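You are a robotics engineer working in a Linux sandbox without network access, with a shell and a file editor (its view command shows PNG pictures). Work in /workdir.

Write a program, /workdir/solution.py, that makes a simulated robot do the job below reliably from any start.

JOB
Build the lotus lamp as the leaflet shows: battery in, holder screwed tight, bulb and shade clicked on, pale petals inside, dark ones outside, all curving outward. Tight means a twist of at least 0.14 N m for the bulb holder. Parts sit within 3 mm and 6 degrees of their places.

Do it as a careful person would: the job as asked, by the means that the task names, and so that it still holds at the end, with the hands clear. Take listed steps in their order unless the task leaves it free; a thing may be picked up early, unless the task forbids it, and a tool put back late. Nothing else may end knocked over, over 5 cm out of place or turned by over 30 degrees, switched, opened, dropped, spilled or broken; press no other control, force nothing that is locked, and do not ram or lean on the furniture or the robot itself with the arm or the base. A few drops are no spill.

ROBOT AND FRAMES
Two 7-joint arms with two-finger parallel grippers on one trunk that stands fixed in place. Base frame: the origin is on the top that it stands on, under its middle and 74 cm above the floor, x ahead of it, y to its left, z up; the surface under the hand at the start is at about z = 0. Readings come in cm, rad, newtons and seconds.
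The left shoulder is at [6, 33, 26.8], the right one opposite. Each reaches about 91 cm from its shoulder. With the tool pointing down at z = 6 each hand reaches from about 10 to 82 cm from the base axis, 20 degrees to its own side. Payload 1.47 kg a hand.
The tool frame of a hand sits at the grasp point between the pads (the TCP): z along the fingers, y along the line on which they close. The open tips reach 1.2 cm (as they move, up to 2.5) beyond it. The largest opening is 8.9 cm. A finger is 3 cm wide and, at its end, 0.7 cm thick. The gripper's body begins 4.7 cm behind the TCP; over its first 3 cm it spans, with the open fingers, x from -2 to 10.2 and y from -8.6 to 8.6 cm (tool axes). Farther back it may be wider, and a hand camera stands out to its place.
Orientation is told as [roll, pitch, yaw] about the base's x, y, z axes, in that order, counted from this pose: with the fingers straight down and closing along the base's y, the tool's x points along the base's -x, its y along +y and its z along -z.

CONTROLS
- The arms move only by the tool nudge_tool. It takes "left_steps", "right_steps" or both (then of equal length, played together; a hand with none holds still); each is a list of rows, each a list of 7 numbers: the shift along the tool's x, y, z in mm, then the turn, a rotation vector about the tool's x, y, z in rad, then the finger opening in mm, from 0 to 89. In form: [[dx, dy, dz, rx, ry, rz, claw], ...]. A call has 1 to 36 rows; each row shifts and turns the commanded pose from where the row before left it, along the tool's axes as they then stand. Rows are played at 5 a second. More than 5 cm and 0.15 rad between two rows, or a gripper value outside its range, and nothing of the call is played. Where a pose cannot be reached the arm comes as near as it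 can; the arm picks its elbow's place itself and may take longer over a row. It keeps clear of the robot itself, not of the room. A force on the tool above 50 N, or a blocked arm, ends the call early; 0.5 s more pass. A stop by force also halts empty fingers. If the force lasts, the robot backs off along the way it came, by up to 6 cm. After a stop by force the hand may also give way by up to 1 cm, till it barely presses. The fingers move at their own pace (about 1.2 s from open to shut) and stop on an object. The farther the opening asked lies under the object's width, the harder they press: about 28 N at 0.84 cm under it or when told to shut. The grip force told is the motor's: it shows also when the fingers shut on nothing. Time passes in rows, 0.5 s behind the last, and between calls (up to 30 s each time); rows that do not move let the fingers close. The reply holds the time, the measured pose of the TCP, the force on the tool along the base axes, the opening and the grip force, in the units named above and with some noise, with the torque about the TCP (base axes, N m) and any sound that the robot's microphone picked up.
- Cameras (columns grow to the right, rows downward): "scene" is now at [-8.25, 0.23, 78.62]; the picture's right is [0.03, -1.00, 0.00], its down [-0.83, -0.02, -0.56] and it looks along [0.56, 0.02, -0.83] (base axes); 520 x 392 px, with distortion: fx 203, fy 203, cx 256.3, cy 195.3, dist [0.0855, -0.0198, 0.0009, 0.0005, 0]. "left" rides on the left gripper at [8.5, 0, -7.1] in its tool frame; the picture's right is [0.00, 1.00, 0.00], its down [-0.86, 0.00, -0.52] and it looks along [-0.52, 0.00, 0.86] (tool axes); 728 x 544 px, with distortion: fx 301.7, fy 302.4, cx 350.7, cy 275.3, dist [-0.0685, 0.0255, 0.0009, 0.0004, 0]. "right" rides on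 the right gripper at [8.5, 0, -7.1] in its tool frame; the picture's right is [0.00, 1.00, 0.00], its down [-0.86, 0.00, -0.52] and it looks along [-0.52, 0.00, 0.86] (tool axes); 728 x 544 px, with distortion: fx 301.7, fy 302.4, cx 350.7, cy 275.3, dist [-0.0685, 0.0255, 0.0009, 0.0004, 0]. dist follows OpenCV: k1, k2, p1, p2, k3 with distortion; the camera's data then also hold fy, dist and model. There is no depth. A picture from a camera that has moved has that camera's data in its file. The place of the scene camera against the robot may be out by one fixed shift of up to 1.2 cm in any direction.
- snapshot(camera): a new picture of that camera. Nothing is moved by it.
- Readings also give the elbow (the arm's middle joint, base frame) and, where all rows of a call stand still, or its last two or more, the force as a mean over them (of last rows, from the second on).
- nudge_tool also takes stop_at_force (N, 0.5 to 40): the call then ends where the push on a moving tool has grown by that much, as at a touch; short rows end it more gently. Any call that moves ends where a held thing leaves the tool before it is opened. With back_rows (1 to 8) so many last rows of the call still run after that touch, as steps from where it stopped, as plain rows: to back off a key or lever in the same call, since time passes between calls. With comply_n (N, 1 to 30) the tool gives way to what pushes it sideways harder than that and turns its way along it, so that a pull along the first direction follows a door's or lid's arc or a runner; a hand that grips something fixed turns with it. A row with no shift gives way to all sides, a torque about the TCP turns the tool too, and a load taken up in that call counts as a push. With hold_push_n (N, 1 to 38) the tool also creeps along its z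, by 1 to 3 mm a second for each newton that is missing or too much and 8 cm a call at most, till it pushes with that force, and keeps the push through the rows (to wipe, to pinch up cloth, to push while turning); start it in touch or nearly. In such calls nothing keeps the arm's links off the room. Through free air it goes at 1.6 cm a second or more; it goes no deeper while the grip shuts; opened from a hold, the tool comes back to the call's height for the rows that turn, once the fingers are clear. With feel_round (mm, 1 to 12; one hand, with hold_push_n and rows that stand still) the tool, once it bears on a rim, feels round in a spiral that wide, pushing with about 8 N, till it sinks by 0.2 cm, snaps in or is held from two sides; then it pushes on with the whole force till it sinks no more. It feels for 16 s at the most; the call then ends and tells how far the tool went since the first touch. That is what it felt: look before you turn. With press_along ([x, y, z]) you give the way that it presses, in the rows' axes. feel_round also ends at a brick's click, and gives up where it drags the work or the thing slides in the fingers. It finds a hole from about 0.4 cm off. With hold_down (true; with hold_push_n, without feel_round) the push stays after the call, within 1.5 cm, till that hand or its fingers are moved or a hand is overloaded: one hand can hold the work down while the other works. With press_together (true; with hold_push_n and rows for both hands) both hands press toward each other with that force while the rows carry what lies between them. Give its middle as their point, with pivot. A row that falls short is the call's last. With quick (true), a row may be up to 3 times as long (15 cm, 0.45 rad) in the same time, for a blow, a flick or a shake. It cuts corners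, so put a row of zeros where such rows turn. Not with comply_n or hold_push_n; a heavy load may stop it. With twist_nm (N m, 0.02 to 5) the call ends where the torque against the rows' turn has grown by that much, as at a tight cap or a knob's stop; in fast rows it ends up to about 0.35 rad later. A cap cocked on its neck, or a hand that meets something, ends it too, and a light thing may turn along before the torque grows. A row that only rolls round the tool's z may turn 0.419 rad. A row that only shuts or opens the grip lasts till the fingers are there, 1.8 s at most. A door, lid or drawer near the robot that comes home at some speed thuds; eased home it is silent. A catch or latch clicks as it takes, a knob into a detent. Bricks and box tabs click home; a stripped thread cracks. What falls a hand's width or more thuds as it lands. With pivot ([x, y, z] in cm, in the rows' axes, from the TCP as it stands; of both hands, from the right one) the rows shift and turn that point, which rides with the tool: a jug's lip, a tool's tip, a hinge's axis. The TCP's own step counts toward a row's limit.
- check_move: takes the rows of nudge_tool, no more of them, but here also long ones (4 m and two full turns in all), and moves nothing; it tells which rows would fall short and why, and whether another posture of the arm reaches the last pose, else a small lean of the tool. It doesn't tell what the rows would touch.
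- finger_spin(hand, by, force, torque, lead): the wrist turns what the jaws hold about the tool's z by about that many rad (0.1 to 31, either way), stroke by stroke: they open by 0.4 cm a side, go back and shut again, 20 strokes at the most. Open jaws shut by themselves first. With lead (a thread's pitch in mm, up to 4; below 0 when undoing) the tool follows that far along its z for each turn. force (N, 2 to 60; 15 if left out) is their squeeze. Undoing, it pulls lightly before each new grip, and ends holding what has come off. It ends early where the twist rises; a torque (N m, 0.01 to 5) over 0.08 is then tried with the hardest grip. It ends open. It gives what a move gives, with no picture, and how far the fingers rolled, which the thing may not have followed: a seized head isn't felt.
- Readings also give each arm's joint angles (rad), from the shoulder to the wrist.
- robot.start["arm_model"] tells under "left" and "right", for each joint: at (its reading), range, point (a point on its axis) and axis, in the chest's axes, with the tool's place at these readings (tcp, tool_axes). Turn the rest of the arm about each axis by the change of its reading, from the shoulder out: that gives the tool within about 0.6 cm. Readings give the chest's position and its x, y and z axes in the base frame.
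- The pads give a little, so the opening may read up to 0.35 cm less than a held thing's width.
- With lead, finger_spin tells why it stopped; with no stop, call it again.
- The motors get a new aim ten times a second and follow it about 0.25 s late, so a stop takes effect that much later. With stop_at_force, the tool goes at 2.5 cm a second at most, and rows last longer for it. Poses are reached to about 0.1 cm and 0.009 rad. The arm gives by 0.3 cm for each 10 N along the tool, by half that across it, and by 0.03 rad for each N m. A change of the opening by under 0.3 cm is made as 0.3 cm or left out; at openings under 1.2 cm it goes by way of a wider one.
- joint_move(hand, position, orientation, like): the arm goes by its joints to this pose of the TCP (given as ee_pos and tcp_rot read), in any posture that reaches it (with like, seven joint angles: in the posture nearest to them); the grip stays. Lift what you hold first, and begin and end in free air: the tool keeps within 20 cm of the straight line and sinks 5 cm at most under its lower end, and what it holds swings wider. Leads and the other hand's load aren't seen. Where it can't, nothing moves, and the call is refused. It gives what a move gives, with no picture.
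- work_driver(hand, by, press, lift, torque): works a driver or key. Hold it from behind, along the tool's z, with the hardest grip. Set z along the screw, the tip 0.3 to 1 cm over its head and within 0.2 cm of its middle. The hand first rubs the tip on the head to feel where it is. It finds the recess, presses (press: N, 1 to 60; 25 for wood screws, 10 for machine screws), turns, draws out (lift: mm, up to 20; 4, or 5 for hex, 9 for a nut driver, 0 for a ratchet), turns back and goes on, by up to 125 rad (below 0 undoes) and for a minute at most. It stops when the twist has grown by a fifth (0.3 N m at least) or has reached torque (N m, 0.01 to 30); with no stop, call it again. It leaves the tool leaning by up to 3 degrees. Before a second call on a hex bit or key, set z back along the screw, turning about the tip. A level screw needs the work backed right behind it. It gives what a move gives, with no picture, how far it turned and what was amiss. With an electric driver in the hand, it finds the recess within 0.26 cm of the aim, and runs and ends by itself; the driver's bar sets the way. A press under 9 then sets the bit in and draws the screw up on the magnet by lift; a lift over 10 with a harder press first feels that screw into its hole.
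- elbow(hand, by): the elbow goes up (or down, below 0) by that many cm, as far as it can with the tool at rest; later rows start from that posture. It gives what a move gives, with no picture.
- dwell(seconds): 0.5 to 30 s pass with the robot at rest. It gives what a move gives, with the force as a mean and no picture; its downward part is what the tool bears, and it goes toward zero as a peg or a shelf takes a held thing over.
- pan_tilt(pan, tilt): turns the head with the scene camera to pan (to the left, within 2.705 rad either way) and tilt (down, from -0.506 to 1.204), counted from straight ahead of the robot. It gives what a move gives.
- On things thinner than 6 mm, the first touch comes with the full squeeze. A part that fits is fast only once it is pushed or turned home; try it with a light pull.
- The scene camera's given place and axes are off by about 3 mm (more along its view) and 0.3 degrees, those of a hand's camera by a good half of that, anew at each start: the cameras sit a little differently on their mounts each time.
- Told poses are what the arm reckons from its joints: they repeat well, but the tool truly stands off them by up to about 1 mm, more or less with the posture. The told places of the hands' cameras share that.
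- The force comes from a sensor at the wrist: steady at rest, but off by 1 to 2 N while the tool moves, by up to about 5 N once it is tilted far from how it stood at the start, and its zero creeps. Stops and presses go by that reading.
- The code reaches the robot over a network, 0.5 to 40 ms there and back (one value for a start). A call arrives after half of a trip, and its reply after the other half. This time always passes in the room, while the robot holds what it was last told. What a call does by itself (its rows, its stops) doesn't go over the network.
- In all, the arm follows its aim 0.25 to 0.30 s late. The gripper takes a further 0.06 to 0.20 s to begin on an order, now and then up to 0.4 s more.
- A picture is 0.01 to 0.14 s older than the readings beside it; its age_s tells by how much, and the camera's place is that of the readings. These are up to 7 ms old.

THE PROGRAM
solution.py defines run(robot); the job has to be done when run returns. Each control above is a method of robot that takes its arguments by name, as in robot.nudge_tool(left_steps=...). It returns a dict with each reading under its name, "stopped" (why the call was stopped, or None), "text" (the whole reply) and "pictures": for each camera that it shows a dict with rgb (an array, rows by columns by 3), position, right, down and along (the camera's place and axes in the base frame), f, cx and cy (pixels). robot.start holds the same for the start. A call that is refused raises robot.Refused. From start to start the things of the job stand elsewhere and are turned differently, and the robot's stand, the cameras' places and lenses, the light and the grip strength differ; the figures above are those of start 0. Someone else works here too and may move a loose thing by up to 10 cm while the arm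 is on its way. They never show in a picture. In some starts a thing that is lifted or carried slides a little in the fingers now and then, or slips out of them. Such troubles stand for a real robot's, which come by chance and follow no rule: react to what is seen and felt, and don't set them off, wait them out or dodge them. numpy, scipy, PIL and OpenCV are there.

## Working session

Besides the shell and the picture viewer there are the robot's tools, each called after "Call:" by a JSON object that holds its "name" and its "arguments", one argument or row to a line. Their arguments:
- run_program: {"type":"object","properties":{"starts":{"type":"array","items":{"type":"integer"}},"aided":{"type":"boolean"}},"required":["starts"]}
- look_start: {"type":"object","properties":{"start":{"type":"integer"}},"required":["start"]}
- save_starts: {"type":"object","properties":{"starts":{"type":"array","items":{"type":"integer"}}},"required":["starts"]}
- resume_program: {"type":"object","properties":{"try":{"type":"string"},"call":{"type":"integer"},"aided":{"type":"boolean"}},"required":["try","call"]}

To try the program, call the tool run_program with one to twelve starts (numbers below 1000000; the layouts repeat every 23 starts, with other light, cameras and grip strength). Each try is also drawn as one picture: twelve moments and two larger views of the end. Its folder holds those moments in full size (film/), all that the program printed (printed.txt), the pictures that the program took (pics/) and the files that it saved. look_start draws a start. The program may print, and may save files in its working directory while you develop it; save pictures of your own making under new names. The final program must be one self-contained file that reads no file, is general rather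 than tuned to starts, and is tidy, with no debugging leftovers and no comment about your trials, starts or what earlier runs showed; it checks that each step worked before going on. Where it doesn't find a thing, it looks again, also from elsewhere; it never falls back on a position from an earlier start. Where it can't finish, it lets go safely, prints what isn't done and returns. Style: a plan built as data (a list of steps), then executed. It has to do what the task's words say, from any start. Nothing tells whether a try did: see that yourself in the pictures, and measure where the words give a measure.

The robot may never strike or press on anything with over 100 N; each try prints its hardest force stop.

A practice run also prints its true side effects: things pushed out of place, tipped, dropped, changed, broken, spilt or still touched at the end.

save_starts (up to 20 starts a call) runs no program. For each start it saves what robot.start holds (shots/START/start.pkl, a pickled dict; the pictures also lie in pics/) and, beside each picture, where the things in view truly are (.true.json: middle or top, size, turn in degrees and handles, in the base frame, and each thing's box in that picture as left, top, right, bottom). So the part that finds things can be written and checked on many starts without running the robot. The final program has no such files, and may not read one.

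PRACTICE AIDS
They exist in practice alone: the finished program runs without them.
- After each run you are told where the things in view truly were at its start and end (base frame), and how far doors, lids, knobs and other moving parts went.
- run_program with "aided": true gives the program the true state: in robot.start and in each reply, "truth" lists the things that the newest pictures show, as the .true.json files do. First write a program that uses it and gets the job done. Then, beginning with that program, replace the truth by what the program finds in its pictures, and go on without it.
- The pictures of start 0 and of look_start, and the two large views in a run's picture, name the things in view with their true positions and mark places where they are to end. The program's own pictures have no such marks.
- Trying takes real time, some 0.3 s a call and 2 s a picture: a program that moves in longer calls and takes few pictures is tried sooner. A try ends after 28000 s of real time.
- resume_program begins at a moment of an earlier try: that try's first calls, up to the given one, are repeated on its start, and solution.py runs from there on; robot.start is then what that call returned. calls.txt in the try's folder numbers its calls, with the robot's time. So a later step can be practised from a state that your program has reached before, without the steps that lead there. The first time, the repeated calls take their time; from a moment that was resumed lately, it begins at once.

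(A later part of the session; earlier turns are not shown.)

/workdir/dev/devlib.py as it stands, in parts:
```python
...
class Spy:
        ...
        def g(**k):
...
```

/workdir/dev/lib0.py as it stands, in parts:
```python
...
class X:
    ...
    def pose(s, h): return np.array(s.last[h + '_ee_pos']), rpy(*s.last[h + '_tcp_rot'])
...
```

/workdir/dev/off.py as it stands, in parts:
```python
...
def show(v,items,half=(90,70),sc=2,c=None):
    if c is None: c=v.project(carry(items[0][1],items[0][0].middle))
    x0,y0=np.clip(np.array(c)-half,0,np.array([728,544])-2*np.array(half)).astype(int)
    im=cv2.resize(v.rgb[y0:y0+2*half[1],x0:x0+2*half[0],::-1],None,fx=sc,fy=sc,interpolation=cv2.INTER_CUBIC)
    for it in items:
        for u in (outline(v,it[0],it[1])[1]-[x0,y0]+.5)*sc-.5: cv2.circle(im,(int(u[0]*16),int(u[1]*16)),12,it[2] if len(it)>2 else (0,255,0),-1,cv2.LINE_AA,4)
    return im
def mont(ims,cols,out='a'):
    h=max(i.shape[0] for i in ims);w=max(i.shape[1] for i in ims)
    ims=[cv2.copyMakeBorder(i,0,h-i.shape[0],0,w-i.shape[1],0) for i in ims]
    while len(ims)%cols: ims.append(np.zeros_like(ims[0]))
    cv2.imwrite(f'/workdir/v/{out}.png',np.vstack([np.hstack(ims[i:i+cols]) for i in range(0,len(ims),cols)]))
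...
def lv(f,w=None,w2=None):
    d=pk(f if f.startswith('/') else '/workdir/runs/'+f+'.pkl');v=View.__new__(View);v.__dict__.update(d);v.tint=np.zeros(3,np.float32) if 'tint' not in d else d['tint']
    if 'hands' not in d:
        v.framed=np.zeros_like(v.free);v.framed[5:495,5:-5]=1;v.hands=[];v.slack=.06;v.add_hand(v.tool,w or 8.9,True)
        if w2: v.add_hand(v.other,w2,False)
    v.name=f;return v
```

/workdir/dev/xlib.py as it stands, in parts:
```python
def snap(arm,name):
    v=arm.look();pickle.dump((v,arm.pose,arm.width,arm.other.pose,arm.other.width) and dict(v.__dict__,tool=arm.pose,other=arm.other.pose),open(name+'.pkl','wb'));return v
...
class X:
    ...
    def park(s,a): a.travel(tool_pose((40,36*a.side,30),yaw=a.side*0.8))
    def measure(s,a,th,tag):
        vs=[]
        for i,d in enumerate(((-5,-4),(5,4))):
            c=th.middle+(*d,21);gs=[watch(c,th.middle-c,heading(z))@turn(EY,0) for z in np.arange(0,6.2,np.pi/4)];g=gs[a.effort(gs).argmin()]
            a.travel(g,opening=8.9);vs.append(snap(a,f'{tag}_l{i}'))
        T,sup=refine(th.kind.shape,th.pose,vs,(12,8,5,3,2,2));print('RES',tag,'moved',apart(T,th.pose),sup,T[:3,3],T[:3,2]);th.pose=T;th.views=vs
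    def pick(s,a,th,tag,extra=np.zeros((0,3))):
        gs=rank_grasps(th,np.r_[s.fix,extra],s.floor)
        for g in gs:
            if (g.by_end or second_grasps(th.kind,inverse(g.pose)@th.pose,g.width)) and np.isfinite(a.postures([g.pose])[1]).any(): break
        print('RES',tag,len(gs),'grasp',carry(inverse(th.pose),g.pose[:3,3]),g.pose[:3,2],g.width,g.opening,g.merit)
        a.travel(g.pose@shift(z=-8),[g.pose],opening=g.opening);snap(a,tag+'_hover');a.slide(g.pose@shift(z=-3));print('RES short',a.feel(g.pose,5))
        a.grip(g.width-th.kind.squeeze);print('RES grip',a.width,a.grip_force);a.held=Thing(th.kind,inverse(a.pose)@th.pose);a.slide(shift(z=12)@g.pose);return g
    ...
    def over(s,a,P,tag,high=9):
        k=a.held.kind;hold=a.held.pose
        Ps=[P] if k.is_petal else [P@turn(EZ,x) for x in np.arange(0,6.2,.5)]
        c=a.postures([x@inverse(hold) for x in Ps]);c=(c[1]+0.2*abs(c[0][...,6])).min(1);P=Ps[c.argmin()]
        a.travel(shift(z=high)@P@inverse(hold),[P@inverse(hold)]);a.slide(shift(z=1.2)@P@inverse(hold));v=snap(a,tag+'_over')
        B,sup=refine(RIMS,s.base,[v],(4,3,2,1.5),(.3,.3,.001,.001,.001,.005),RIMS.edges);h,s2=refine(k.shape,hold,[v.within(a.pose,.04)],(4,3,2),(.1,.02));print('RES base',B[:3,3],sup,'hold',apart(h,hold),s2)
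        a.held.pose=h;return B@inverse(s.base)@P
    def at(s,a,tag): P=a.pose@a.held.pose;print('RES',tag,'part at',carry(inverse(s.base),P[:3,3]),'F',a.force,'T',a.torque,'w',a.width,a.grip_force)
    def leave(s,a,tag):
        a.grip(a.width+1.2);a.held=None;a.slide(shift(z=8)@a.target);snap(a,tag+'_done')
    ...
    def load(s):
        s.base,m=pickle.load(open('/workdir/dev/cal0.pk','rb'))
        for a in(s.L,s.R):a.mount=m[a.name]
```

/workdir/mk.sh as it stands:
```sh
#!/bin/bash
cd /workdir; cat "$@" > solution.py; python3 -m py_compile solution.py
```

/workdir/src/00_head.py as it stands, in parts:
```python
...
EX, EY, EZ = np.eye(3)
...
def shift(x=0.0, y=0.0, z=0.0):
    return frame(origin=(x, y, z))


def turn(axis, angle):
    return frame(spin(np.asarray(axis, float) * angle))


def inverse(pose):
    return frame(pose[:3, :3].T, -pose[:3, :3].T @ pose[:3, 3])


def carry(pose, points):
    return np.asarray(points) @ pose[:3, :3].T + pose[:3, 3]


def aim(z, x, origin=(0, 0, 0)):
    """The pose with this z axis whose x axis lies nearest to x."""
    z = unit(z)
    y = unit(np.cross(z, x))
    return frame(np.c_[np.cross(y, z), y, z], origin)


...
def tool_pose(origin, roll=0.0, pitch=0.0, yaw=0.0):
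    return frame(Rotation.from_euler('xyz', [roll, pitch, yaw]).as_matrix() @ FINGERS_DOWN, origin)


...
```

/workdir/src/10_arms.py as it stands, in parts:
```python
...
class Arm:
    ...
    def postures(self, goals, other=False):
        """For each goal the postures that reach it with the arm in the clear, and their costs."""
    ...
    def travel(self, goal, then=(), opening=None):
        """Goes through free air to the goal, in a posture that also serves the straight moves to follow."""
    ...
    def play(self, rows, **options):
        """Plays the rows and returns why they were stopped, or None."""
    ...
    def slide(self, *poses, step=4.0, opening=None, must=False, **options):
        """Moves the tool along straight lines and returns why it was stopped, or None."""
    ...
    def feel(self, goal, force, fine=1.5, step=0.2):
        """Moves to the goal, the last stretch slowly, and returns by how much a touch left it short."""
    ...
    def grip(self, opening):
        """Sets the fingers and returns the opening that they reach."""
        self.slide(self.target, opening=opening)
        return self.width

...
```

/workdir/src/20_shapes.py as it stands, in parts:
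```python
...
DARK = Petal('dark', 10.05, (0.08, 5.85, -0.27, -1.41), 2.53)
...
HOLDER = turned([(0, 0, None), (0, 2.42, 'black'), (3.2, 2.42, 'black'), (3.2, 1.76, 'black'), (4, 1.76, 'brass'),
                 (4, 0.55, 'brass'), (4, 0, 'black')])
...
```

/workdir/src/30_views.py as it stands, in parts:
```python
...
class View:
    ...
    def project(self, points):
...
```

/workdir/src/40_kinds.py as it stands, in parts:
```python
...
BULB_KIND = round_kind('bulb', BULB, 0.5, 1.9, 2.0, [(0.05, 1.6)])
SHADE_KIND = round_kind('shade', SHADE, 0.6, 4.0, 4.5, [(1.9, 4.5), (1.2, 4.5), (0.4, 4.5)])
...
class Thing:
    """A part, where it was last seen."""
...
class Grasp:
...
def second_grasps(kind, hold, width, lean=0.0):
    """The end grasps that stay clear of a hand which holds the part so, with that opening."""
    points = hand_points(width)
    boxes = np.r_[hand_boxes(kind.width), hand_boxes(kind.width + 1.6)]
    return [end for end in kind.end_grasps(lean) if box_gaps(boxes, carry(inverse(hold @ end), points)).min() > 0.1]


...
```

```bash
cd /workdir && cat > dev/x6.py <<'EOF'
def hand2(s,a,g,tag):
    t=a.other;k=a.held.kind;hold=a.held.pose;ends=second_grasps(k,hold,g.width);best=(np.inf,)
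    for e in(0.55,0.8):
        d=np.array([0,-a.side*np.cos(e),np.sin(e)]);A=aim(d,-EZ);Bm=aim(-(hold@k.tips)[:3,2],EZ,(hold@k.tips)[:3,3]);M=shift(44,-3+a.side*12,22)@A@inverse(Bm)
        ca=a.postures([M])[1].min();ct=t.postures([M@hold@x for x in ends])[1].min(1)+[8*abs((hold@x)[1,1])*(not k.is_petal) for x in ends]
        if ca+ct.min()<best[0]:best=(ca+ct.min(),M,ends[ct.argmin()])
    _,M,end=best;print('RES meet',best[0],len(ends),(hold@end)[:3,1])
    a.travel(M);P=a.pose@hold;t.travel(P@end@shift(z=-7),[P@end],opening=k.width+1.6)
    vs=[snap(a,tag+'_g0'),snap(t,tag+'_t0')]
    t.slide(P@end@shift(z=-4));print('RES short',t.feel(P@end,4,0.6));t.grip(max(k.width-k.squeeze-.3,.15));print('RES grip',t.width,t.grip_force)
    a.grip(g.width+1.5);a.held=None;a.slide(a.target@shift(z=-3));a.slide(a.target@shift(z=-5),opening=8.9)
    vs=[snap(a,tag+'_g1'),snap(t,tag+'_t1')]
    t.held=Thing(k,inverse(end));s.park(a);return t
def push(x,a,tag,P,zs):
    H=inverse(a.held.pose)
    for z in zs:
        a.slide(shift(z=z-P[2,3])@P@H,step=.1);x.at(a,f'{tag} {z:.2f}')
        if abs(a.force[2])>32 or 'click' in x.b.reply['text']: break
    z=z
    for dz in(.3,.5,.7,.9):
        a.slide(shift(z=z+dz-P[2,3])@P@H,step=.1);x.at(a,f'{tag} pull {z+dz:.2f}')
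        if a.force[2]<-3.5:break
    a.slide(shift(z=z+.25-P[2,3])@P@H,step=.1)
def run(robot):
    x=X(robot);L,R=x.L,x.R;x.load();x.base[2,3]=0;L.opening=1.1
    x.obs=np.r_[x.obs,carry(x.base@shift(z=4.07),HOLDER.skin),carry(shift(44,25,.9)@turn(EZ,np.pi/2),DARK.skin)];x.b.obstacles=cKDTree(x.obs)
    ring=np.array([(58.4-.0+1.2*np.cos(a),18.5+1.2*np.sin(a),1.8) for a in np.arange(0,6.2,.4)])
    G=tool_pose((60.48,13.85,3.47),-.003,0,-.934);B=aim((-.59,.8,.08),EZ,(60.52,13.8,1.73));h=inverse(G)@B
    L.held=Thing(BULB_KIND,aim(h[:3,2]*(1,0,1),EY,h[:3,3]*(1,0,1)));g=Grasp(G,1.6,3,0)
    a=hand2(x,L,g,'bulb');keep=a.held.pose.copy()
    P=x.over(a,x.base@shift(z=8.07),'bulb',7);a.held.pose=keep;H=inverse(keep);a.slide(shift(z=.5)@P@H)
    push(x,a,'bulb',P,np.arange(8.2,6.2,-.1));snap(a,'bulb_in');x.leave(a,'bulb');x.measure(a,Thing(BULB_KIND,shift(z=-.75)@P),'bulbin');x.park(a)
    th=Thing(SHADE_KIND,aim((-.48,.88,0),EZ,(61.77,25.9,3.1)));x.measure(L,th,'shade');g=x.pick(L,th,'shade',ring);h=L.held.pose
    L.held.pose=aim(h[:3,2]*(1,0,1),EY,h[:3,3]*(1,0,1));a=hand2(x,L,g,'shade');keep=a.held.pose.copy()
    P=x.over(a,x.base@shift(z=8.07),'shade',7);a.held.pose=keep;H=inverse(keep);a.slide(shift(z=.3)@P@H)
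    push(x,a,'shade',P,np.arange(7.9,5.6,-.1));snap(a,'shade_in');x.leave(a,'shade');x.measure(a,Thing(SHADE_KIND,shift(z=-1)@P),'shadein');x.park(a)
EOF
./mk.sh src/*.py dev/devlib.py dev/xlib.py dev/x6.py
```

```text
(no output)
```

Call:
{"name": "resume_program", "arguments": {
  "try": "013_start0",
  "call": 75
}}

```text
start 0: the program ran to its end; ended at 353 s after 121 calls; force stops 0; side effects: none; picture: runs/014_start0/film.png
truly, at the start (base frame, cm): battery pack middle [35.7, -37.6, 2.6], turned -76.0 degrees; pale lamp petal middle [56.4, -41.6, 1.2], turned 150.0 degrees; pale lamp petal middle [35.7, -19.8, 2.3], turned 24.0 degrees; pale lamp petal middle [48.1, -40.0, 1.3], turned 19.0 degrees; pale lamp petal middle [61.4, 6.6, 1.4], turned -147.0 degrees; pale lamp petal middle [60.9, -4.6, 1.4], turned -157.0 degrees; pale lamp petal middle [61.7, -19.1, 1.4], turned -15.0 degrees; pale lamp petal middle [51.2, -14.3, 2.2], turned -178.0 degrees; pale lamp petal middle [39.1, -25.9, 1.4], turned 10.0 degrees; dark lamp petal middle [51.2, 7.5, 2.8], turned 165.0 degrees; dark lamp petal middle [49.1, 22.7, 3.1], turned 54.0 degrees; dark lamp petal middle [52.4, 30.2, 3.2], turned 177.0 degrees; dark lamp petal middle [38.1, 20.0, 2.6], turned -15.0 degrees; dark lamp petal middle [41.9, 25.0, 7.1], turned 90.0 degrees; dark lamp petal middle [37.6, 41.6, 1.0], turned 47.0 degrees; dark lamp petal middle [32.1, 31.2, 1.8], turned 13.0 degrees
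truly, at the end (base frame, cm): pale lamp petal middle [56.5, -41.7, 1.2], turned 151.0 degrees; pale lamp petal middle [35.7, -19.8, 2.3], turned 24.0 degrees; pale lamp petal middle [48.1, -40.0, 1.3], turned 19.0 degrees; pale lamp petal middle [61.5, 6.6, 1.4], turned -147.0 degrees; pale lamp petal middle [60.9, -4.5, 1.4], turned -157.0 degrees; pale lamp petal middle [61.7, -19.1, 1.4], turned -15.0 degrees; pale lamp petal middle [51.2, -14.3, 2.2], turned -178.0 degrees; pale lamp petal middle [39.2, -25.9, 1.4], turned 10.0 degrees; dark lamp petal middle [51.5, 7.8, 2.7], turned 166.0 degrees; dark lamp petal middle [49.1, 22.6, 3.0], turned 55.0 degrees; dark lamp petal middle [52.4, 30.1, 3.2], turned 178.0 degrees; dark lamp petal middle [38.1, 20.0, 2.6], turned -15.0 degrees; dark lamp petal middle [41.9, 25.0, 7.1], turned 90.0 degrees; dark lamp petal middle [37.6, 41.6, 1.0], turned 47.0 degrees; dark lamp petal middle [32.2, 31.2, 1.8], turned 13.0 degrees; dark lamp petal middle [29.9, 38.5, 1.5], turned -28.0 degrees
```

```bash
cd /workdir && grep -E "RES|finge|stopped|heard|click" runs/014_start0/log.txt | cut -c1-200
```

```text
RES meet 7.2133985440400155 3 [0.04 0.87 0.5 ]
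RES short 0.0
RES grip 1.91 16.7
RES base [43.99 -2.96  0.  ] 0.7584719464348337 hold (np.float64(0.014829875129233394), np.float64(0.0013459601169072426)) 0.35189573750822967
RES bulb 8.20 part at [0.02 0.   8.23] F [0.1 0.2 0.6] T [-0.02  0.01 -0.01] w 1.91 17.0
RES bulb 8.10 part at [ 0.01 -0.02  8.11] F [-0.2  0.3  0.1] T [-0.03 -0.03 -0.01] w 1.91 16.3
RES bulb 8.00 part at [ 0.02 -0.03  7.99] F [-0.2  0.3  0.1] T [-0.03 -0.03  0.  ] w 1.91 16.4
RES bulb 7.90 part at [ 0.01 -0.01  7.89] F [-0.3  0.2  0.4] T [-0.02 -0.05  0.  ] w 1.91 16.5
RES bulb 7.80 part at [ 0.   -0.02  7.88] F [-0.3  0.   0.3] T [-0.01 -0.02  0.  ] w 1.91 16.8
RES bulb 7.70 part at [ 0.01 -0.02  7.87] F [-1.7 -1.1  4.5] T [-0.04  0.01  0.  ] w 1.91 16.8
RES bulb 7.60 part at [0.04 0.   7.88] F [-1.6 -1.3  6. ] T [-0.04  0.08  0.  ] w 1.91 16.6
RES bulb 7.50 part at [0.04 0.   7.87] F [-1.8 -1.3  5.9] T [-0.04  0.04  0.  ] w 1.91 17.0
RES bulb 7.40 part at [0.13 0.11 7.9 ] F [-1.7 -0.7  9. ] T [-0.05  0.02  0.  ] w 1.91 16.7
RES bulb 7.30 part at [0.13 0.1  7.9 ] F [-1.8 -0.6  8.5] T [-0.05  0.01  0.  ] w 1.91 16.4
RES bulb 7.20 part at [0.01 0.01 7.3 ] F [0.1 0.4 2.9] T [-0.07 -0.07 -0.01] w 1.91 16.9
RES bulb 7.10 part at [0.01 0.03 7.3 ] F [-1.7 -0.5  4.9] T [-0.1  -0.07 -0.01] w 1.91 16.1
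RES bulb 7.00 part at [0.01 0.03 7.29] F [-2.3 -1.5  6.6] T [-0.08  0.02  0.  ] w 1.91 16.8
RES bulb 6.90 part at [0.04 0.05 7.28] F [-2.6 -2.1  8.3] T [-0.03  0.03  0.  ] w 1.91 16.6
RES bulb 6.80 part at [0.06 0.06 7.28] F [-2.2 -1.4  8.1] T [-0.1   0.06  0.  ] w 1.91 16.7
RES bulb 6.70 part at [0.09 0.07 7.27] F [-1.7 -1.7  9.2] T [-0.11  0.   -0.01] w 1.91 16.5
RES bulb 6.60 part at [0.11 0.08 7.25] F [-2.2 -1.1 10.4] T [-0.05 -0.02  0.  ] w 1.91 16.8
RES bulb 6.50 part at [0.14 0.11 7.23] F [-2.4 -1.4 12.2] T [-0.05  0.02  0.  ] w 1.91 16.4
RES bulb 6.40 part at [0.17 0.1  7.21] F [-3.6 -2.4 14.3] T [-0.06 -0.03  0.  ] w 1.91 16.7
RES bulb 6.30 part at [0.2  0.14 7.12] F [-2.4 -1.9 14.6] T [-0.13 -0.01  0.01] w 1.91 16.5
RES bulb pull 6.60 part at [0.19 0.12 7.12] F [0.7 0.1 8.2] T [-0.04 -0.02  0.  ] w 1.91 16.8
RES bulb pull 6.80 part at [0.17 0.1  7.15] F [0.3 0.3 7.1] T [-0.05 -0.1   0.  ] w 1.91 16.8
RES bulb pull 7.00 part at [0.1  0.04 7.19] F [ 0.3 -0.4  3.8] T [-0.04 -0.08  0.  ] w 1.91 16.9
RES bulb pull 7.20 part at [0.06 0.01 7.23] F [2.3 0.1 0.3] T [-0.06 -0.11 -0.01] w 1.91 16.3
RES bulbin moved (np.float64(0.3133188651573061), np.float64(0.042326993023595334)) 0.6403831643934134 [44.11 -2.91  7.61] [-0.03 -0.03  1.  ]
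RES shade moved (np.float64(0.1249165859630134), np.float64(0.022816559122051935)) 0.7418667031108465 [61.79 25.79  3.15] [-0.48  0.87 -0.  ]
RES shade 468 grasp [1.33 0.03 1.9 ] [ 0.  0. -1.] 4.5 5.9 1.92
RES short 0.0
RES grip 4.25 18.1
RES meet 4.317319661804673 7 [ 0.    0.5  -0.87]
RES short 0.0
RES grip 4.33 17.2
RES base [44.02 -2.95  0.  ] 0.6679013122301944 hold (np.float64(0.07955933505040422), np.float64(0.006293648860379001)) 0.6031164234078985
RES shade 7.90 part at [ 0.02 -0.01  7.93] F [-0.3 -0.3 -0.2] T [ 0.05 -0.06  0.  ] w 4.33 17.2
RES shade 7.80 part at [ 0.   -0.01  7.88] F [-0.7 -0.3  1.4] T [-0.04  0.05  0.  ] w 4.33 16.4
RES shade 7.70 part at [-0.03 -0.04  7.85] F [-1.  -0.8  1.7] T [-0.01  0.01  0.  ] w 4.33 16.5
RES shade 7.60 part at [-0.03 -0.03  7.58] F [-0.2 -0.1  0. ] T [ 0.02 -0.04  0.  ] w 4.33 16.8
RES shade 7.50 part at [-0.   -0.03  7.52] F [-0.1 -0.4  0.2] T [ 0.07 -0.01 -0.01] w 4.33 17.2
RES shade 7.40 part at [-0.01 -0.04  7.51] F [-0.5 -0.3 -0.2] T [ 0.06 -0.09 -0.01] w 4.33 16.8
RES shade 7.30 part at [-0.02 -0.03  7.37] F [-0.3  0.   0.1] T [ 0.   -0.05 -0.01] w 4.33 16.3
RES shade 7.20 part at [-0.03 -0.02  7.27] F [-0.2  0.1  0. ] T [-0.01 -0.03  0.  ] w 4.33 16.4
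RES shade 7.10 part at [-0.01 -0.02  7.11] F [-1.7 -1.   0.1] T [-0.1   0.05 -0.02] w 4.33 16.9
RES shade 7.00 part at [ 0.   -0.02  7.11] F [-1.2 -0.7  0.2] T [-0.01 -0.01 -0.01] w 4.33 16.6
RES shade 6.90 part at [-0.01 -0.02  7.1 ] F [-1.3 -0.8  2.2] T [-0.02 -0.02 -0.01] w 4.33 17.0
RES shade 6.80 part at [-0.   -0.02  7.09] F [-1.8 -1.2  4.5] T [-0.03  0.02 -0.01] w 4.33 16.4
RES shade 6.70 part at [-0.   -0.01  7.08] F [-2.4 -1.9  6. ] T [-0.06  0.07 -0.01] w 4.33 16.7
RES shade 6.60 part at [ 0.01 -0.01  7.07] F [-3.3 -2.3  8.3] T [-0.1   0.07 -0.01] w 4.33 17.4
RES shade 6.50 part at [0.03 0.01 7.06] F [-3.7 -2.8  9.7] T [-0.1   0.1  -0.01] w 4.33 16.6
RES shade 6.40 part at [0.08 0.07 7.03] F [-3.9 -2.8 10.7] T [-0.1   0.05 -0.01] w 4.33 16.5
RES shade 6.30 part at [0.11 0.09 7.01] F [-4.  -3.6 12.8] T [-0.13  0.02  0.  ] w 4.33 16.9
RES shade 6.20 part at [0.13 0.1  7.01] F [-3.9 -2.7 12.5] T [-0.05  0.05 -0.03] w 4.33 17.1
RES shade 6.10 part at [0.13 0.1  7.01] F [-4.8 -3.3 14.1] T [-0.06  0.06 -0.03] w 4.33 17.2
RES shade 6.00 part at [0.14 0.13 6.97] F [-5.5 -4.  15.9] T [-0.01  0.03 -0.04] w 4.33 17.0
RES shade 5.90 part at [0.19 0.16 6.86] F [-5.2 -3.5 16.2] T [-0.03  0.01 -0.05] w 4.33 17.4
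RES shade 5.80 part at [0.23 0.17 6.81] F [-3.8 -3.3 16. ] T [-0.08  0.03 -0.04] w 4.33 16.9
RES shade 5.70 part at [0.25 0.19 6.72] F [-3.6 -3.3 16.6] T [-0.07  0.03 -0.06] w 4.33 17.0
RES shade 5.60 part at [0.27 0.2  6.65] F [-3.5 -3.1 16.8] T [-0.09  0.03 -0.07] w 4.33 17.1
RES shade pull 5.90 part at [0.28 0.21 6.63] F [-2.1 -1.7 11.8] T [-0.05 -0.07 -0.03] w 4.33 17.0
RES shade pull 6.10 part at [0.28 0.2  6.67] F [-0.9 -0.9  8.7] T [ 0.03 -0.13  0.  ] w 4.33 16.7
RES shade pull 6.30 part at [0.24 0.18 6.71] F [0.4 0.4 4.5] T [ 0.03 -0.2  -0.01] w 4.33 16.8
RES shade pull 6.50 part at [0.23 0.17 6.71] F [1.9 1.2 2.4] T [ 0.07 -0.24  0.01] w 4.33 16.0
RES shadein moved (np.float64(0.10788815494047678), np.float64(0.004931460580272346)) 0.9530621810896812 [44.09 -2.91  7.14] [ 0. -0.  1.]
```

```bash
cd /workdir && grep -n -B1 -A1 "bulb 7.20" runs/014_start0/log.txt | cut -c1-260; grep -il "heard\|sound\|click" runs/*/log.txt; grep -h -i "heard\|sound\|click" runs/*/log.txt | cut -c1-300 | head; grep -n "shade 6.10\|bulb 6.50" -B1 runs/014_start0/log.txt | cut -c1-200
cat > dev/v1.py <<'EOF'
from off import *
ims=[]
for r in('013','014'):
    for f in('bulb_in','bulbin_l0','bulbin_l1','shadein_l0'):
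        v=lv(f'{r}_start0/{f}');ims.append(show(v,[],(50,45),4,v.project(np.array([44,-3,9.5]))))
mont(ims,4)
EOF
cd dev && python3 v1.py
```

```text
43-#29 t241.8 nudge R [44.04, -2.96, 11.7] [0.0, -0.002, -2.33] F[0.1, 0.4, 2.9] w1.91 g16.9  
44:RES bulb 7.20 part at [0.01 0.01 7.3 ] F [0.1 0.4 2.9] T [-0.07 -0.07 -0.01] w 1.91 16.9
45-#30 t242.5 nudge R [44.04, -2.94, 11.7] [0.0, -0.002, -2.33] F[-1.7, -0.5, 4.9] w1.91 g16.1  
runs/008_start0/log.txt
runs/009_start0/log.txt
runs/010_start0/log.txt
heard: crack
#7 t10.6 nudge R [62.93, -14.3, 6.57] [-0.001, -0.004, -1.836] F[-0.2, 0.2, -0.3] w2.03 g27.8  heard: crack
#16 t23.6 nudge R [63.03, -9.61, 3.6] [0.002, -0.002, 1.972] F[0.0, 0.4, 0.0] w1.4 g27.8  heard: crack
#27 t42.7 nudge R [63.07, -13.89, 3.65] [0.002, -0.001, -1.831] F[0.0, 0.2, 0.2] w1.4 g27.9  heard: crack
#59 t97.4 nudge R [61.1, 7.11, 3.58] [-0.004, 0.0, 2.15] F[-0.6, 0.1, 2.6] w4.02 g24.6  heard: crack
57-#36 t247.2 nudge R [44.15, -2.87, 11.63] [0.0, 0.003, -2.328] F[-2.4, -1.4, 12.2] w1.91 g16.4  
58:RES bulb 6.50 part at [0.14 0.11 7.23] F [-2.4 -1.4 12.2] T [-0.05  0.02  0.  ] w 1.91 16.4
--
156-#101 t330.3 nudge R [44.12, -2.87, 13.34] [0.002, 0.004, -2.618] F[-4.8, -3.3, 14.1] w4.33 g17.2  
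157:RES shade 6.10 part at [0.13 0.1  7.01] F [-4.8 -3.3 14.1] T [-0.06  0.06 -0.03] w 4.33 17.2
```

View /workdir/v/a.png

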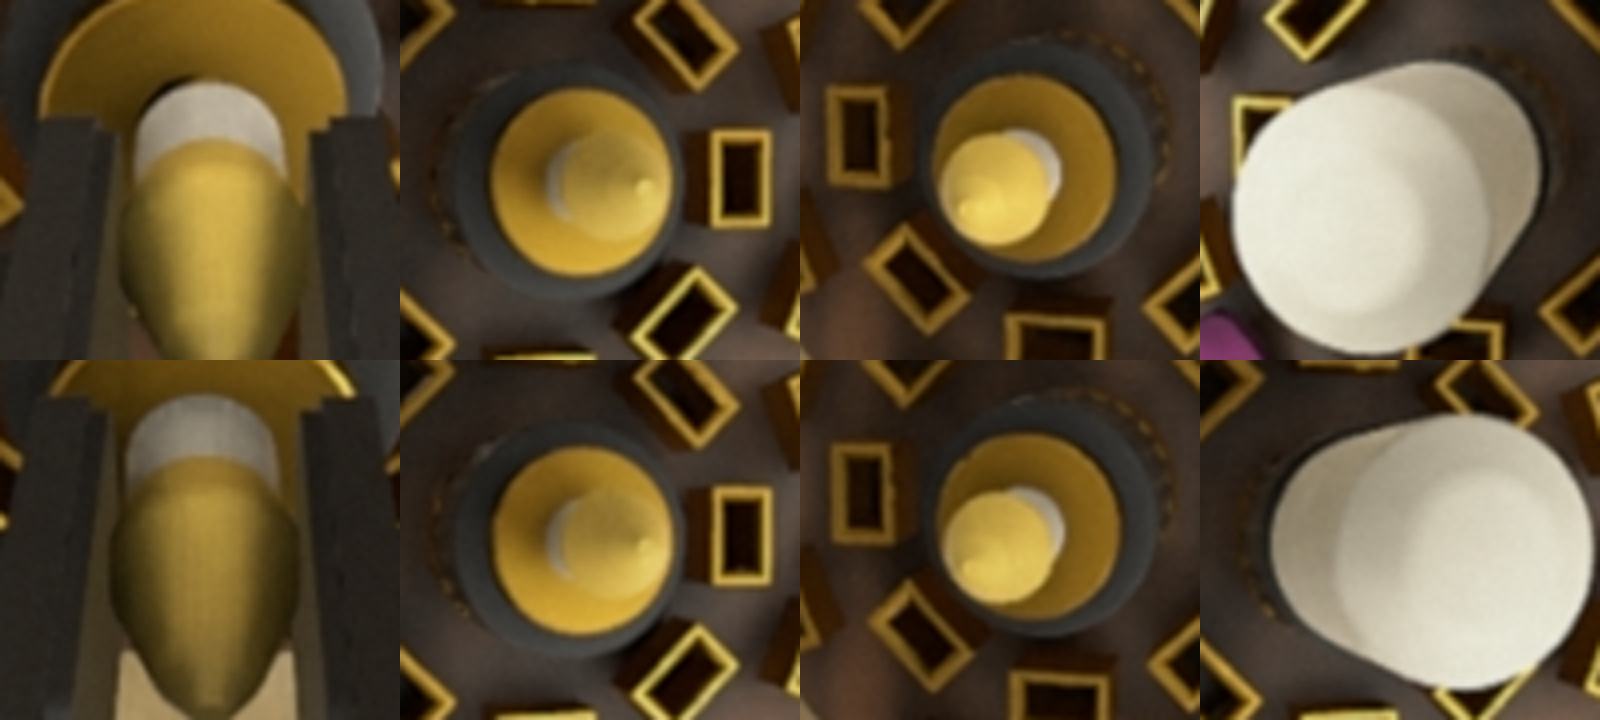

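```bash
cd /workdir && cat > dev/x7.py <<'EOF'
def pull(x,a,tag):
    a.target=a.pose;z0=a.pose.copy();print('RES',tag,'start',z0[:3,3],a.force,a.width,a.grip_force)
    for dz in(.15,.3,.45):
        a.slide(shift(z=dz)@z0,step=.1);print('RES',tag,'pull',dz,a.pose[2,3]-z0[2,3],a.force)
        if a.force[2]<-3.5:break
    a.slide(z0,step=.1)
def press(x,a,tag,F):
    a.play([[0,0,0,0,0,0,a.opening*10]]*10,hold_push_n=F);print('RES',tag,'press',F,a.pose[:3,3],a.force,x.b.reply['text'][-200:].replace('\n','|') if 0 else '')
    a.target=a.pose;a.slide(a.pose)
def run(robot):
    x=X(robot);L,R=x.L,x.R;x.load();x.base[2,3]=0;a=R;a.opening=1.2
    x.obs=np.r_[x.obs,carry(x.base@shift(z=4.07),HOLDER.skin),carry(shift(44,25,.9)@turn(EZ,np.pi/2),DARK.skin)];x.b.obstacles=cKDTree(x.obs)
    ring=np.array([(58.4-.0+1.2*np.cos(a),18.5+1.2*np.sin(a),1.8) for a in np.arange(0,6.2,.4)])
    a.play([[0,0,2,0,0,0,12]]);pull(x,a,'b0')
    a.grip(.9)
    for F in(8,14,20,26):
        press(x,a,'bulb',F);pull(x,a,f'b{F}')
    x.leave(a,'bulb');x.measure(a,Thing(BULB_KIND,x.base@shift(z=7.3)),'bulbin');x.park(a)
    th=Thing(SHADE_KIND,aim((-.48,.88,0),EZ,(61.77,25.9,3.1)));x.measure(L,th,'shade');g=x.pick(L,th,'shade',ring);h=L.held.pose
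    L.held.pose=aim(h[:3,2]*(1,0,1),EY,h[:3,3]*(1,0,1));a=hand2(x,L,g,'shade');keep=a.held.pose.copy()
    P=x.over(a,x.base@shift(z=8.07),'shade',7);a.held.pose=keep;H=inverse(keep);a.slide(shift(z=.3)@P@H);a.slide(shift(z=-1.05)@P@H,step=.1);pull(x,a,'s0');a.grip(3.4)
    for F in(8,14,20,26):
        press(x,a,'shade',F);pull(x,a,f's{F}')
    x.leave(a,'shade');x.measure(a,Thing(SHADE_KIND,shift(z=-1)@P),'shadein');x.park(a)
EOF
sed -n '1,13p' dev/x6.py > dev/x6h.py; ./mk.sh src/*.py dev/devlib.py dev/xlib.py dev/x6h.py dev/x7.py; tail -3 dev/x6h.py
```

```text
    a.grip(g.width+1.5);a.held=None;a.slide(a.target@shift(z=-3));a.slide(a.target@shift(z=-5),opening=8.9)
    vs=[snap(a,tag+'_g1'),snap(t,tag+'_t1')]
    t.held=Thing(k,inverse(end));s.park(a);return t
```

Call:
{"name": "resume_program", "arguments": {
  "try": "014_start0",
  "call": 104
}}

```text
start 0: the program ran to its end; ended at 392 s after 107 calls; force stops 0; side effects: none; picture: runs/015_start0/film.png
truly, at the start (base frame, cm): battery pack middle [35.7, -37.6, 2.6], turned -76.0 degrees; pale lamp petal middle [56.4, -41.6, 1.2], turned 150.0 degrees; pale lamp petal middle [35.7, -19.8, 2.3], turned 24.0 degrees; pale lamp petal middle [48.1, -40.0, 1.3], turned 19.0 degrees; pale lamp petal middle [61.4, 6.6, 1.4], turned -147.0 degrees; pale lamp petal middle [60.9, -4.6, 1.4], turned -157.0 degrees; pale lamp petal middle [61.7, -19.1, 1.4], turned -15.0 degrees; pale lamp petal middle [51.2, -14.3, 2.2], turned -178.0 degrees; pale lamp petal middle [39.1, -25.9, 1.4], turned 10.0 degrees; dark lamp petal middle [51.2, 7.5, 2.8], turned 165.0 degrees; dark lamp petal middle [49.1, 22.7, 3.1], turned 54.0 degrees; dark lamp petal middle [52.4, 30.2, 3.2],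 turned 177.0 degrees; dark lamp petal middle [38.1, 20.0, 2.6], turned -15.0 degrees; dark lamp petal middle [41.9, 25.0, 7.1], turned 90.0 degrees; dark lamp petal middle [37.6, 41.6, 1.0], turned 47.0 degrees; dark lamp petal middle [32.1, 31.2, 1.8], turned 13.0 degrees
truly, at the end (base frame, cm): pale lamp petal middle [56.5, -41.6, 1.2], turned 151.0 degrees; pale lamp petal middle [35.8, -19.8, 2.3], turned 24.0 degrees; pale lamp petal middle [48.1, -40.0, 1.3], turned 19.0 degrees; pale lamp petal middle [61.5, 6.7, 1.4], turned -147.0 degrees; pale lamp petal middle [60.9, -4.5, 1.4], turned -157.0 degrees; pale lamp petal middle [61.7, -19.1, 1.4], turned -15.0 degrees; pale lamp petal middle [51.3, -14.2, 2.2], turned -178.0 degrees; pale lamp petal middle [39.2, -25.8, 1.4], turned 10.0 degrees; dark lamp petal middle [51.6, 7.9, 2.7], turned 166.0 degrees; dark lamp petal middle [49.2, 22.6, 3.0], turned 55.0 degrees; dark lamp petal middle [52.4, 30.2, 3.2], turned 179.0 degrees; dark lamp petal middle [38.2, 20.0, 2.6], turned -15.0 degrees; dark lamp petal middle [41.9, 25.0, 7.1], turned 90.0 degrees; dark lamp petal middle [37.6, 41.6, 1.0], turned 48.0 degrees; dark lamp petal middle [32.2, 31.2, 1.8], turned 13.0 degrees; dark lamp petal middle [30.0, 38.6, 1.5], turned -28.0 degrees
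```

```bash
cd /workdir && grep -E "RES|finge|stopped|heard|click" runs/015_start0/log.txt | cut -c1-200; grep hold_push runs/015_start0/log.txt | cut -c1-330
```

```text
RES b0 start [44.05 -2.96 11.71] [-2.6 -1.3  6.9] 1.91 16.5
RES b0 pull 0.15 0.019999999999999574 [-0.9 -0.4  3.4]
RES b0 pull 0.3 0.02999999999999936 [-0.2  0.3  1.4]
RES b0 pull 0.45 0.10999999999999943 [-0.3  0.4  0.4]
RES bulb press 8 [44.09 -2.92 11.71] [-3.2 -2.2  7.8] 
RES b8 start [44.09 -2.92 11.7 ] [-3.3 -2.1  7.8] 1.91 28.5
RES b8 pull 0.15 0.02000000000000135 [-1.2 -1.3  5.7]
RES b8 pull 0.3 0.030000000000001137 [ 0.  -0.7  4. ]
RES b8 pull 0.45 0.040000000000000924 [0.1 0.5 1. ]
RES bulb press 14 [44.15 -2.85 11.62] [-4.  -2.6 14.5] 
RES b14 start [44.15 -2.85 11.62] [-3.9 -2.7 14.7] 1.91 27.9
RES b14 pull 0.15 0.0 [-3.4 -1.8 13.4]
RES b14 pull 0.3 0.0 [-1.6 -0.6  9.2]
RES b14 pull 0.45 0.0 [-0.8 -0.2  7.5]
RES bulb press 20 [44.19 -2.84 11.61] [-4.4 -3.9 19.9] 
RES b20 start [44.19 -2.83 11.61] [-4.7 -3.8 19.8] 1.91 28.0
RES b20 pull 0.15 -0.009999999999999787 [-4.  -3.6 18.4]
RES b20 pull 0.3 -0.009999999999999787 [-2.1 -2.3 14.3]
RES b20 pull 0.45 0.0 [-1.5 -1.7 12.6]
RES bulb press 26 [44.38 -2.7  10.69] [-2.3 -2.5 22.3] 
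RES b26 start [44.37 -2.69 10.69] [-2.3 -2.3 22.2] 1.87 28.5
RES b26 pull 0.15 -0.009999999999999787 [-2.6 -2.3 19.7]
RES b26 pull 0.3 -0.009999999999999787 [-1.6 -1.3 17.2]
RES b26 pull 0.45 -0.009999999999999787 [-0.5 -0.7 15.2]
RES bulbin moved (np.float64(0.3824012515099675), np.float64(0.03561112739324981)) 0.6361948471954714 [44.15 -2.86  7.64] [-0.03 -0.02  1.  ]
RES shade moved (np.float64(0.13959481856628408), np.float64(0.0688958353911557)) 0.7820451840424839 [61.79 25.79  3.01] [-0.48  0.87  0.01]
RES shade 420 grasp [1.33 0.09 1.91] [ 0.  0. -1.] 4.5 5.9 1.92
RES short 0.0
RES grip 4.25 18.3
RES meet 4.313892459552077 7 [-0.01  0.5  -0.87]
RES short 0.0
RES grip 4.33 16.8
RES base [44.03 -2.94  0.  ] 0.6674733200482466 hold (np.float64(0.047724542307775904), np.float64(0.00482066801769084)) 0.6562928213634952
RES s0 start [44.05 -2.9  13.35] [-0.2  0.1  0.5] 4.33 17.2
RES s0 pull 0.15 0.09999999999999964 [-0.4 -0.2  0. ]
RES s0 pull 0.3 0.28000000000000114 [-0.5  0.   0.3]
RES s0 pull 0.45 0.4299999999999997 [-0.3 -0.1  0. ]
RES shade press 8 [44.05 -2.88 13.35] [-3.7 -2.2  7.7] 
RES s8 start [44.05 -2.88 13.35] [-3.7 -2.7  7.5] 4.33 27.5
RES s8 pull 0.15 0.009999999999999787 [-3.3 -2.4  7.5]
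RES s8 pull 0.3 0.009999999999999787 [-2.2 -1.4  4.4]
RES s8 pull 0.45 0.019999999999999574 [-1.2 -0.9  2.2]
RES shade press 14 [44.1  -2.89 13.34] [-4.6 -2.8 13.7] 
RES s14 start [44.11 -2.89 13.34] [-4.3 -2.9 13.8] 4.33 27.1
RES s14 pull 0.15 0.0 [-4.  -2.2 12.3]
RES s14 pull 0.3 0.009999999999999787 [-2.6 -1.2  9. ]
RES s14 pull 0.45 0.009999999999999787 [-2.  -0.5  7. ]
#87 t366.7 nudge R [44.12, -2.86, 13.22] [0.0, 0.007, -2.617] F[-7.7, -5.3, 20.2] w4.33 g27.4 {'hold_push_n': 20} heard: snap
RES shade press 20 [44.12 -2.86 13.22] [-7.7 -5.3 20.2] 
RES s20 start [44.12 -2.85 13.22] [-7.4 -5.6 20. ] 4.33 27.5
RES s20 pull 0.15 0.0 [-7.4 -6.8 18.7]
RES s20 pull 0.3 0.0 [-5.3 -3.7 14.8]
RES s20 pull 0.45 0.0 [-4.5 -2.5 12.9]
RES shade press 26 [44.19 -2.83 13.04] [-7.6 -6.5 25.2] 
RES s26 start [44.2  -2.83 13.04] [-7.5 -6.6 25.1] 4.33 28.0
RES s26 pull 0.15 -0.009999999999999787 [-6.8 -5.5 23.4]
RES s26 pull 0.3 -0.009999999999999787 [-5.8 -4.1 19.6]
RES s26 pull 0.45 -0.009999999999999787 [-4.5 -3.8 17.8]
RES shadein moved (np.float64(0.19457144153475128), np.float64(0.004019957244803123)) 0.9631315717027567 [44.17 -2.82  7.05] [ 0. -0.  1.]
#7 t251.0 nudge R [44.09, -2.92, 11.71] [0.0, -0.002, -2.328] F[-3.2, -2.2, 7.8] w1.91 g27.7 {'hold_push_n': 8} 
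#13 t258.9 nudge R [44.15, -2.85, 11.62] [0.0, 0.002, -2.328] F[-4.0, -2.6, 14.5] w1.91 g27.5 {'hold_push_n': 14} 
#19 t266.8 nudge R [44.19, -2.84, 11.61] [0.003, 0.01, -2.328] F[-4.4, -3.9, 19.9] w1.91 g28.2 {'hold_push_n': 20} 
#25 t274.7 nudge R [44.38, -2.7, 10.69] [0.003, 0.014, -2.33] F[-2.3, -2.5, 22.3] w1.87 g27.6 {'hold_push_n': 26} 
#75 t350.9 nudge R [44.05, -2.88, 13.35] [0.002, -0.002, -2.616] F[-3.7, -2.2, 7.7] w4.33 g27.3 {'hold_push_n': 8} 
#81 t358.8 nudge R [44.1, -2.89, 13.34] [0.0, 0.002, -2.616] F[-4.6, -2.8, 13.7] w4.33 g27.2 {'hold_push_n': 14} 
#87 t366.7 nudge R [44.12, -2.86, 13.22] [0.0, 0.007, -2.617] F[-7.7, -5.3, 20.2] w4.33 g27.4 {'hold_push_n': 20} heard: snap
#93 t374.6 nudge R [44.19, -2.83, 13.04] [0.004, 0.009, -2.618] F[-7.6, -6.5, 25.2] w4.33 g27.7 {'hold_push_n': 26} 
```

```bash
cd /workdir && cat > dev/x8.py <<'EOF'
def run(robot):
    x=X(robot);a=x.R;op=9 if a.width<3 else 34;z0=a.pose[2,3]
    for i in range(14):
        a.play([[0,0,-2,0,0,0,op]]);print('RES',round(a.pose[2,3]-z0,2),a.force)
        if a.force[2]<-7 or a.pose[2,3]-z0>.6:break
    snap(a,'pull')
EOF
./mk.sh src/*.py dev/devlib.py dev/xlib.py dev/x8.py
```

```text
(no output)
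```

Call:
{"name": "resume_program", "arguments": {
  "try": "015_start0",
  "call": 123
}}

```text
start 0: the program ran to its end; ended at 274 s after 10 calls; force stops 0; side effects: lotus bulb is still touched; picture: runs/016_start0/film.png
truly, at the start (base frame, cm): battery pack middle [35.7, -37.6, 2.6], turned -76.0 degrees; pale lamp petal middle [56.4, -41.6, 1.2], turned 150.0 degrees; pale lamp petal middle [35.7, -19.8, 2.3], turned 24.0 degrees; pale lamp petal middle [48.1, -40.0, 1.3], turned 19.0 degrees; pale lamp petal middle [61.4, 6.6, 1.4], turned -147.0 degrees; pale lamp petal middle [60.9, -4.6, 1.4], turned -157.0 degrees; pale lamp petal middle [61.7, -19.1, 1.4], turned -15.0 degrees; pale lamp petal middle [51.2, -14.3, 2.2], turned -178.0 degrees; pale lamp petal middle [39.1, -25.9, 1.4], turned 10.0 degrees; dark lamp petal middle [51.2, 7.5, 2.8], turned 165.0 degrees; dark lamp petal middle [49.1, 22.7, 3.1], turned 54.0 degrees; dark lamp petal middle [52.4, 30.2, 3.2], turned 177.0 degrees; dark lamp petal middle [38.1, 20.0, 2.6], turned -15.0 degrees; dark lamp petal middle [41.9, 25.0, 7.1], turned 90.0 degrees; dark lamp petal middle [37.6, 41.6, 1.0], turned 47.0 degrees; dark lamp petal middle [32.1, 31.2, 1.8], turned 13.0 degrees
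truly, at the end (base frame, cm): pale lamp petal middle [56.5, -41.7, 1.2], turned 151.0 degrees; pale lamp petal middle [35.7, -19.8, 2.3], turned 24.0 degrees; pale lamp petal middle [48.1, -40.0, 1.3], turned 19.0 degrees; pale lamp petal middle [61.5, 6.6, 1.4], turned -147.0 degrees; pale lamp petal middle [60.9, -4.5, 1.4], turned -157.0 degrees; pale lamp petal middle [61.7, -19.1, 1.4], turned -15.0 degrees; pale lamp petal middle [51.2, -14.3, 2.2], turned -178.0 degrees; pale lamp petal middle [39.2, -25.9, 1.4], turned 10.0 degrees; dark lamp petal middle [51.4, 7.8, 2.7], turned 166.0 degrees; dark lamp petal middle [49.1, 22.6, 3.0], turned 55.0 degrees; dark lamp petal middle [52.4, 30.1, 3.2], turned 178.0 degrees; dark lamp petal middle [38.1, 20.0, 2.6], turned -15.0 degrees; dark lamp petal middle [41.9, 25.0, 7.1], turned 90.0 degrees; dark lamp petal middle [37.6, 41.6, 1.0], turned 47.0 degrees; dark lamp petal middle [32.1, 31.2, 1.8], turned 13.0 degrees; dark lamp petal middle [29.9, 38.5, 1.5], turned -28.0 degrees
```

```bash
cd /workdir && grep -E "RES|heard" runs/016_start0/log.txt | cut -c1-200
```

```text
RES 0.0 [-3.1 -2.4 16. ]
RES 0.0 [-1.5 -1.6 12.4]
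RES 0.0 [0.  0.1 8.2]
RES 0.06 [1.  0.8 5.8]
RES 0.08 [0.9 1.4 3.9]
RES 0.12 [1.4 2.  0.7]
RES 0.25 [-0.5  0.2  0.3]
RES 0.46 [ 0.   0.1 -0.2]
RES 0.69 [-0.1  0.   0.3]
```

```bash
cd /workdir && cat dev/m_leaf.py | head -20; ls v; ls runs/002_start1 runs/004_start0 runs/005_start0 | head -80; cat > dev/v1.py <<'EOF'
from off import *
ims=[]
for f in('016_start0/pull','014_start0/bulb_g0','014_start0/bulb_t0','014_start0/bulb_g1','014_start0/bulb_t1','013_start0/bulb_hover'):
    v=lv(f);c=v.project(carry(v.tool,np.array([0,0,2.])));ims.append(show(v,[],(85,80),3,c))
mont(ims,3)
EOF
cd dev && python3 v1.py
```

```text
from off import *
for f,bot,top in(('w0',(244,355),(42,136)),('s2.5',(452,358),(628,164))):
    v=vw('010_start0/'+f);b=v.at_height([bot],.8)[0];r=v.rays([top])[0];print(b,v.place+r*(b[1]-v.place[1])/r[1])
v=vw('006_start2/s2');print(v.at_height([((1138-1020)/.7,86/.7),((1425-1020)/.7,84/.7)],0.5))
class Rb: pass
rb=Rb();rb.start=pk('../shots/0/start.pkl');b=Body(rb)
ims=[]
for s in(0,2,5,9):
  st=pk(f'../shots/{s}/start.pkl');rb.start=st;b=Body(rb);v=View(st['pictures']['scene']);im=cv2.resize(v.rgb[...,::-1],None,fx=1.45,fy=1.45,interpolation=cv2.INTER_CUBIC)
  for a in b.arms.values():
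    t,p,ax=a.chain.forward(a.joints[None]);p,ax=p[0],ax[0]
    if s==0:print(a.name,a.joints,'\n',np.c_[p,ax])
    up=unit(p[2]-p[1]);side=ax[1]*np.sign(np.cross(EZ,heading(-a.side*a.joints[0]))@ax[1])*-a.side
    for c,r in [(p[1]+6.5*side+k*up,5.8) for k in(0,6,12)]+[(p[1]+17*up+2*side,6),(p[1]+24*up,6),(p[1]-3*side,6)]:
        u=v.project(c)*1.45;rr=np.linalg.norm(v.project(c+r*unit(np.cross(c-v.place,up)))*1.45-u);cv2.circle(im,tuple(u.astype(int)),int(rr),(0,200,0),1)
    for c in p: cv2.circle(im,tuple((v.project(c)*1.45).astype(int)),3,(0,0,255),-1)
  ims.append(im[60:520])
mont(ims,2)
a.png
b.png
c.png
m0.png
m12.png
m16.png
m20.png
m3.png
m6.png
m9.png
scene0.png
runs/002_start1:
pics

runs/004_start0:
base0.pkl
base1.pkl
calls.txt
film
film.png
leaf0.pkl
leaf1.pkl
leaf2.pkl
pics
printed.txt
solution.py

runs/005_start0:
base0.pkl
base1.pkl
base2.pkl
base3.pkl
base4.pkl
bat0.pkl
bat1.pkl
bulb0.pkl
bulb1.pkl
calls.txt
film
film.png
hold0.pkl
hold1.pkl
leaf0.pkl
leaf1.pkl
leaf2.pkl
leaf3.pkl
pale0.pkl
pale1.pkl
pale2.pkl
pics
printed.txt
shade0.pkl
shade1.pkl
solution.py
stand0.pkl
stand1.pkl
stand2.pkl
```

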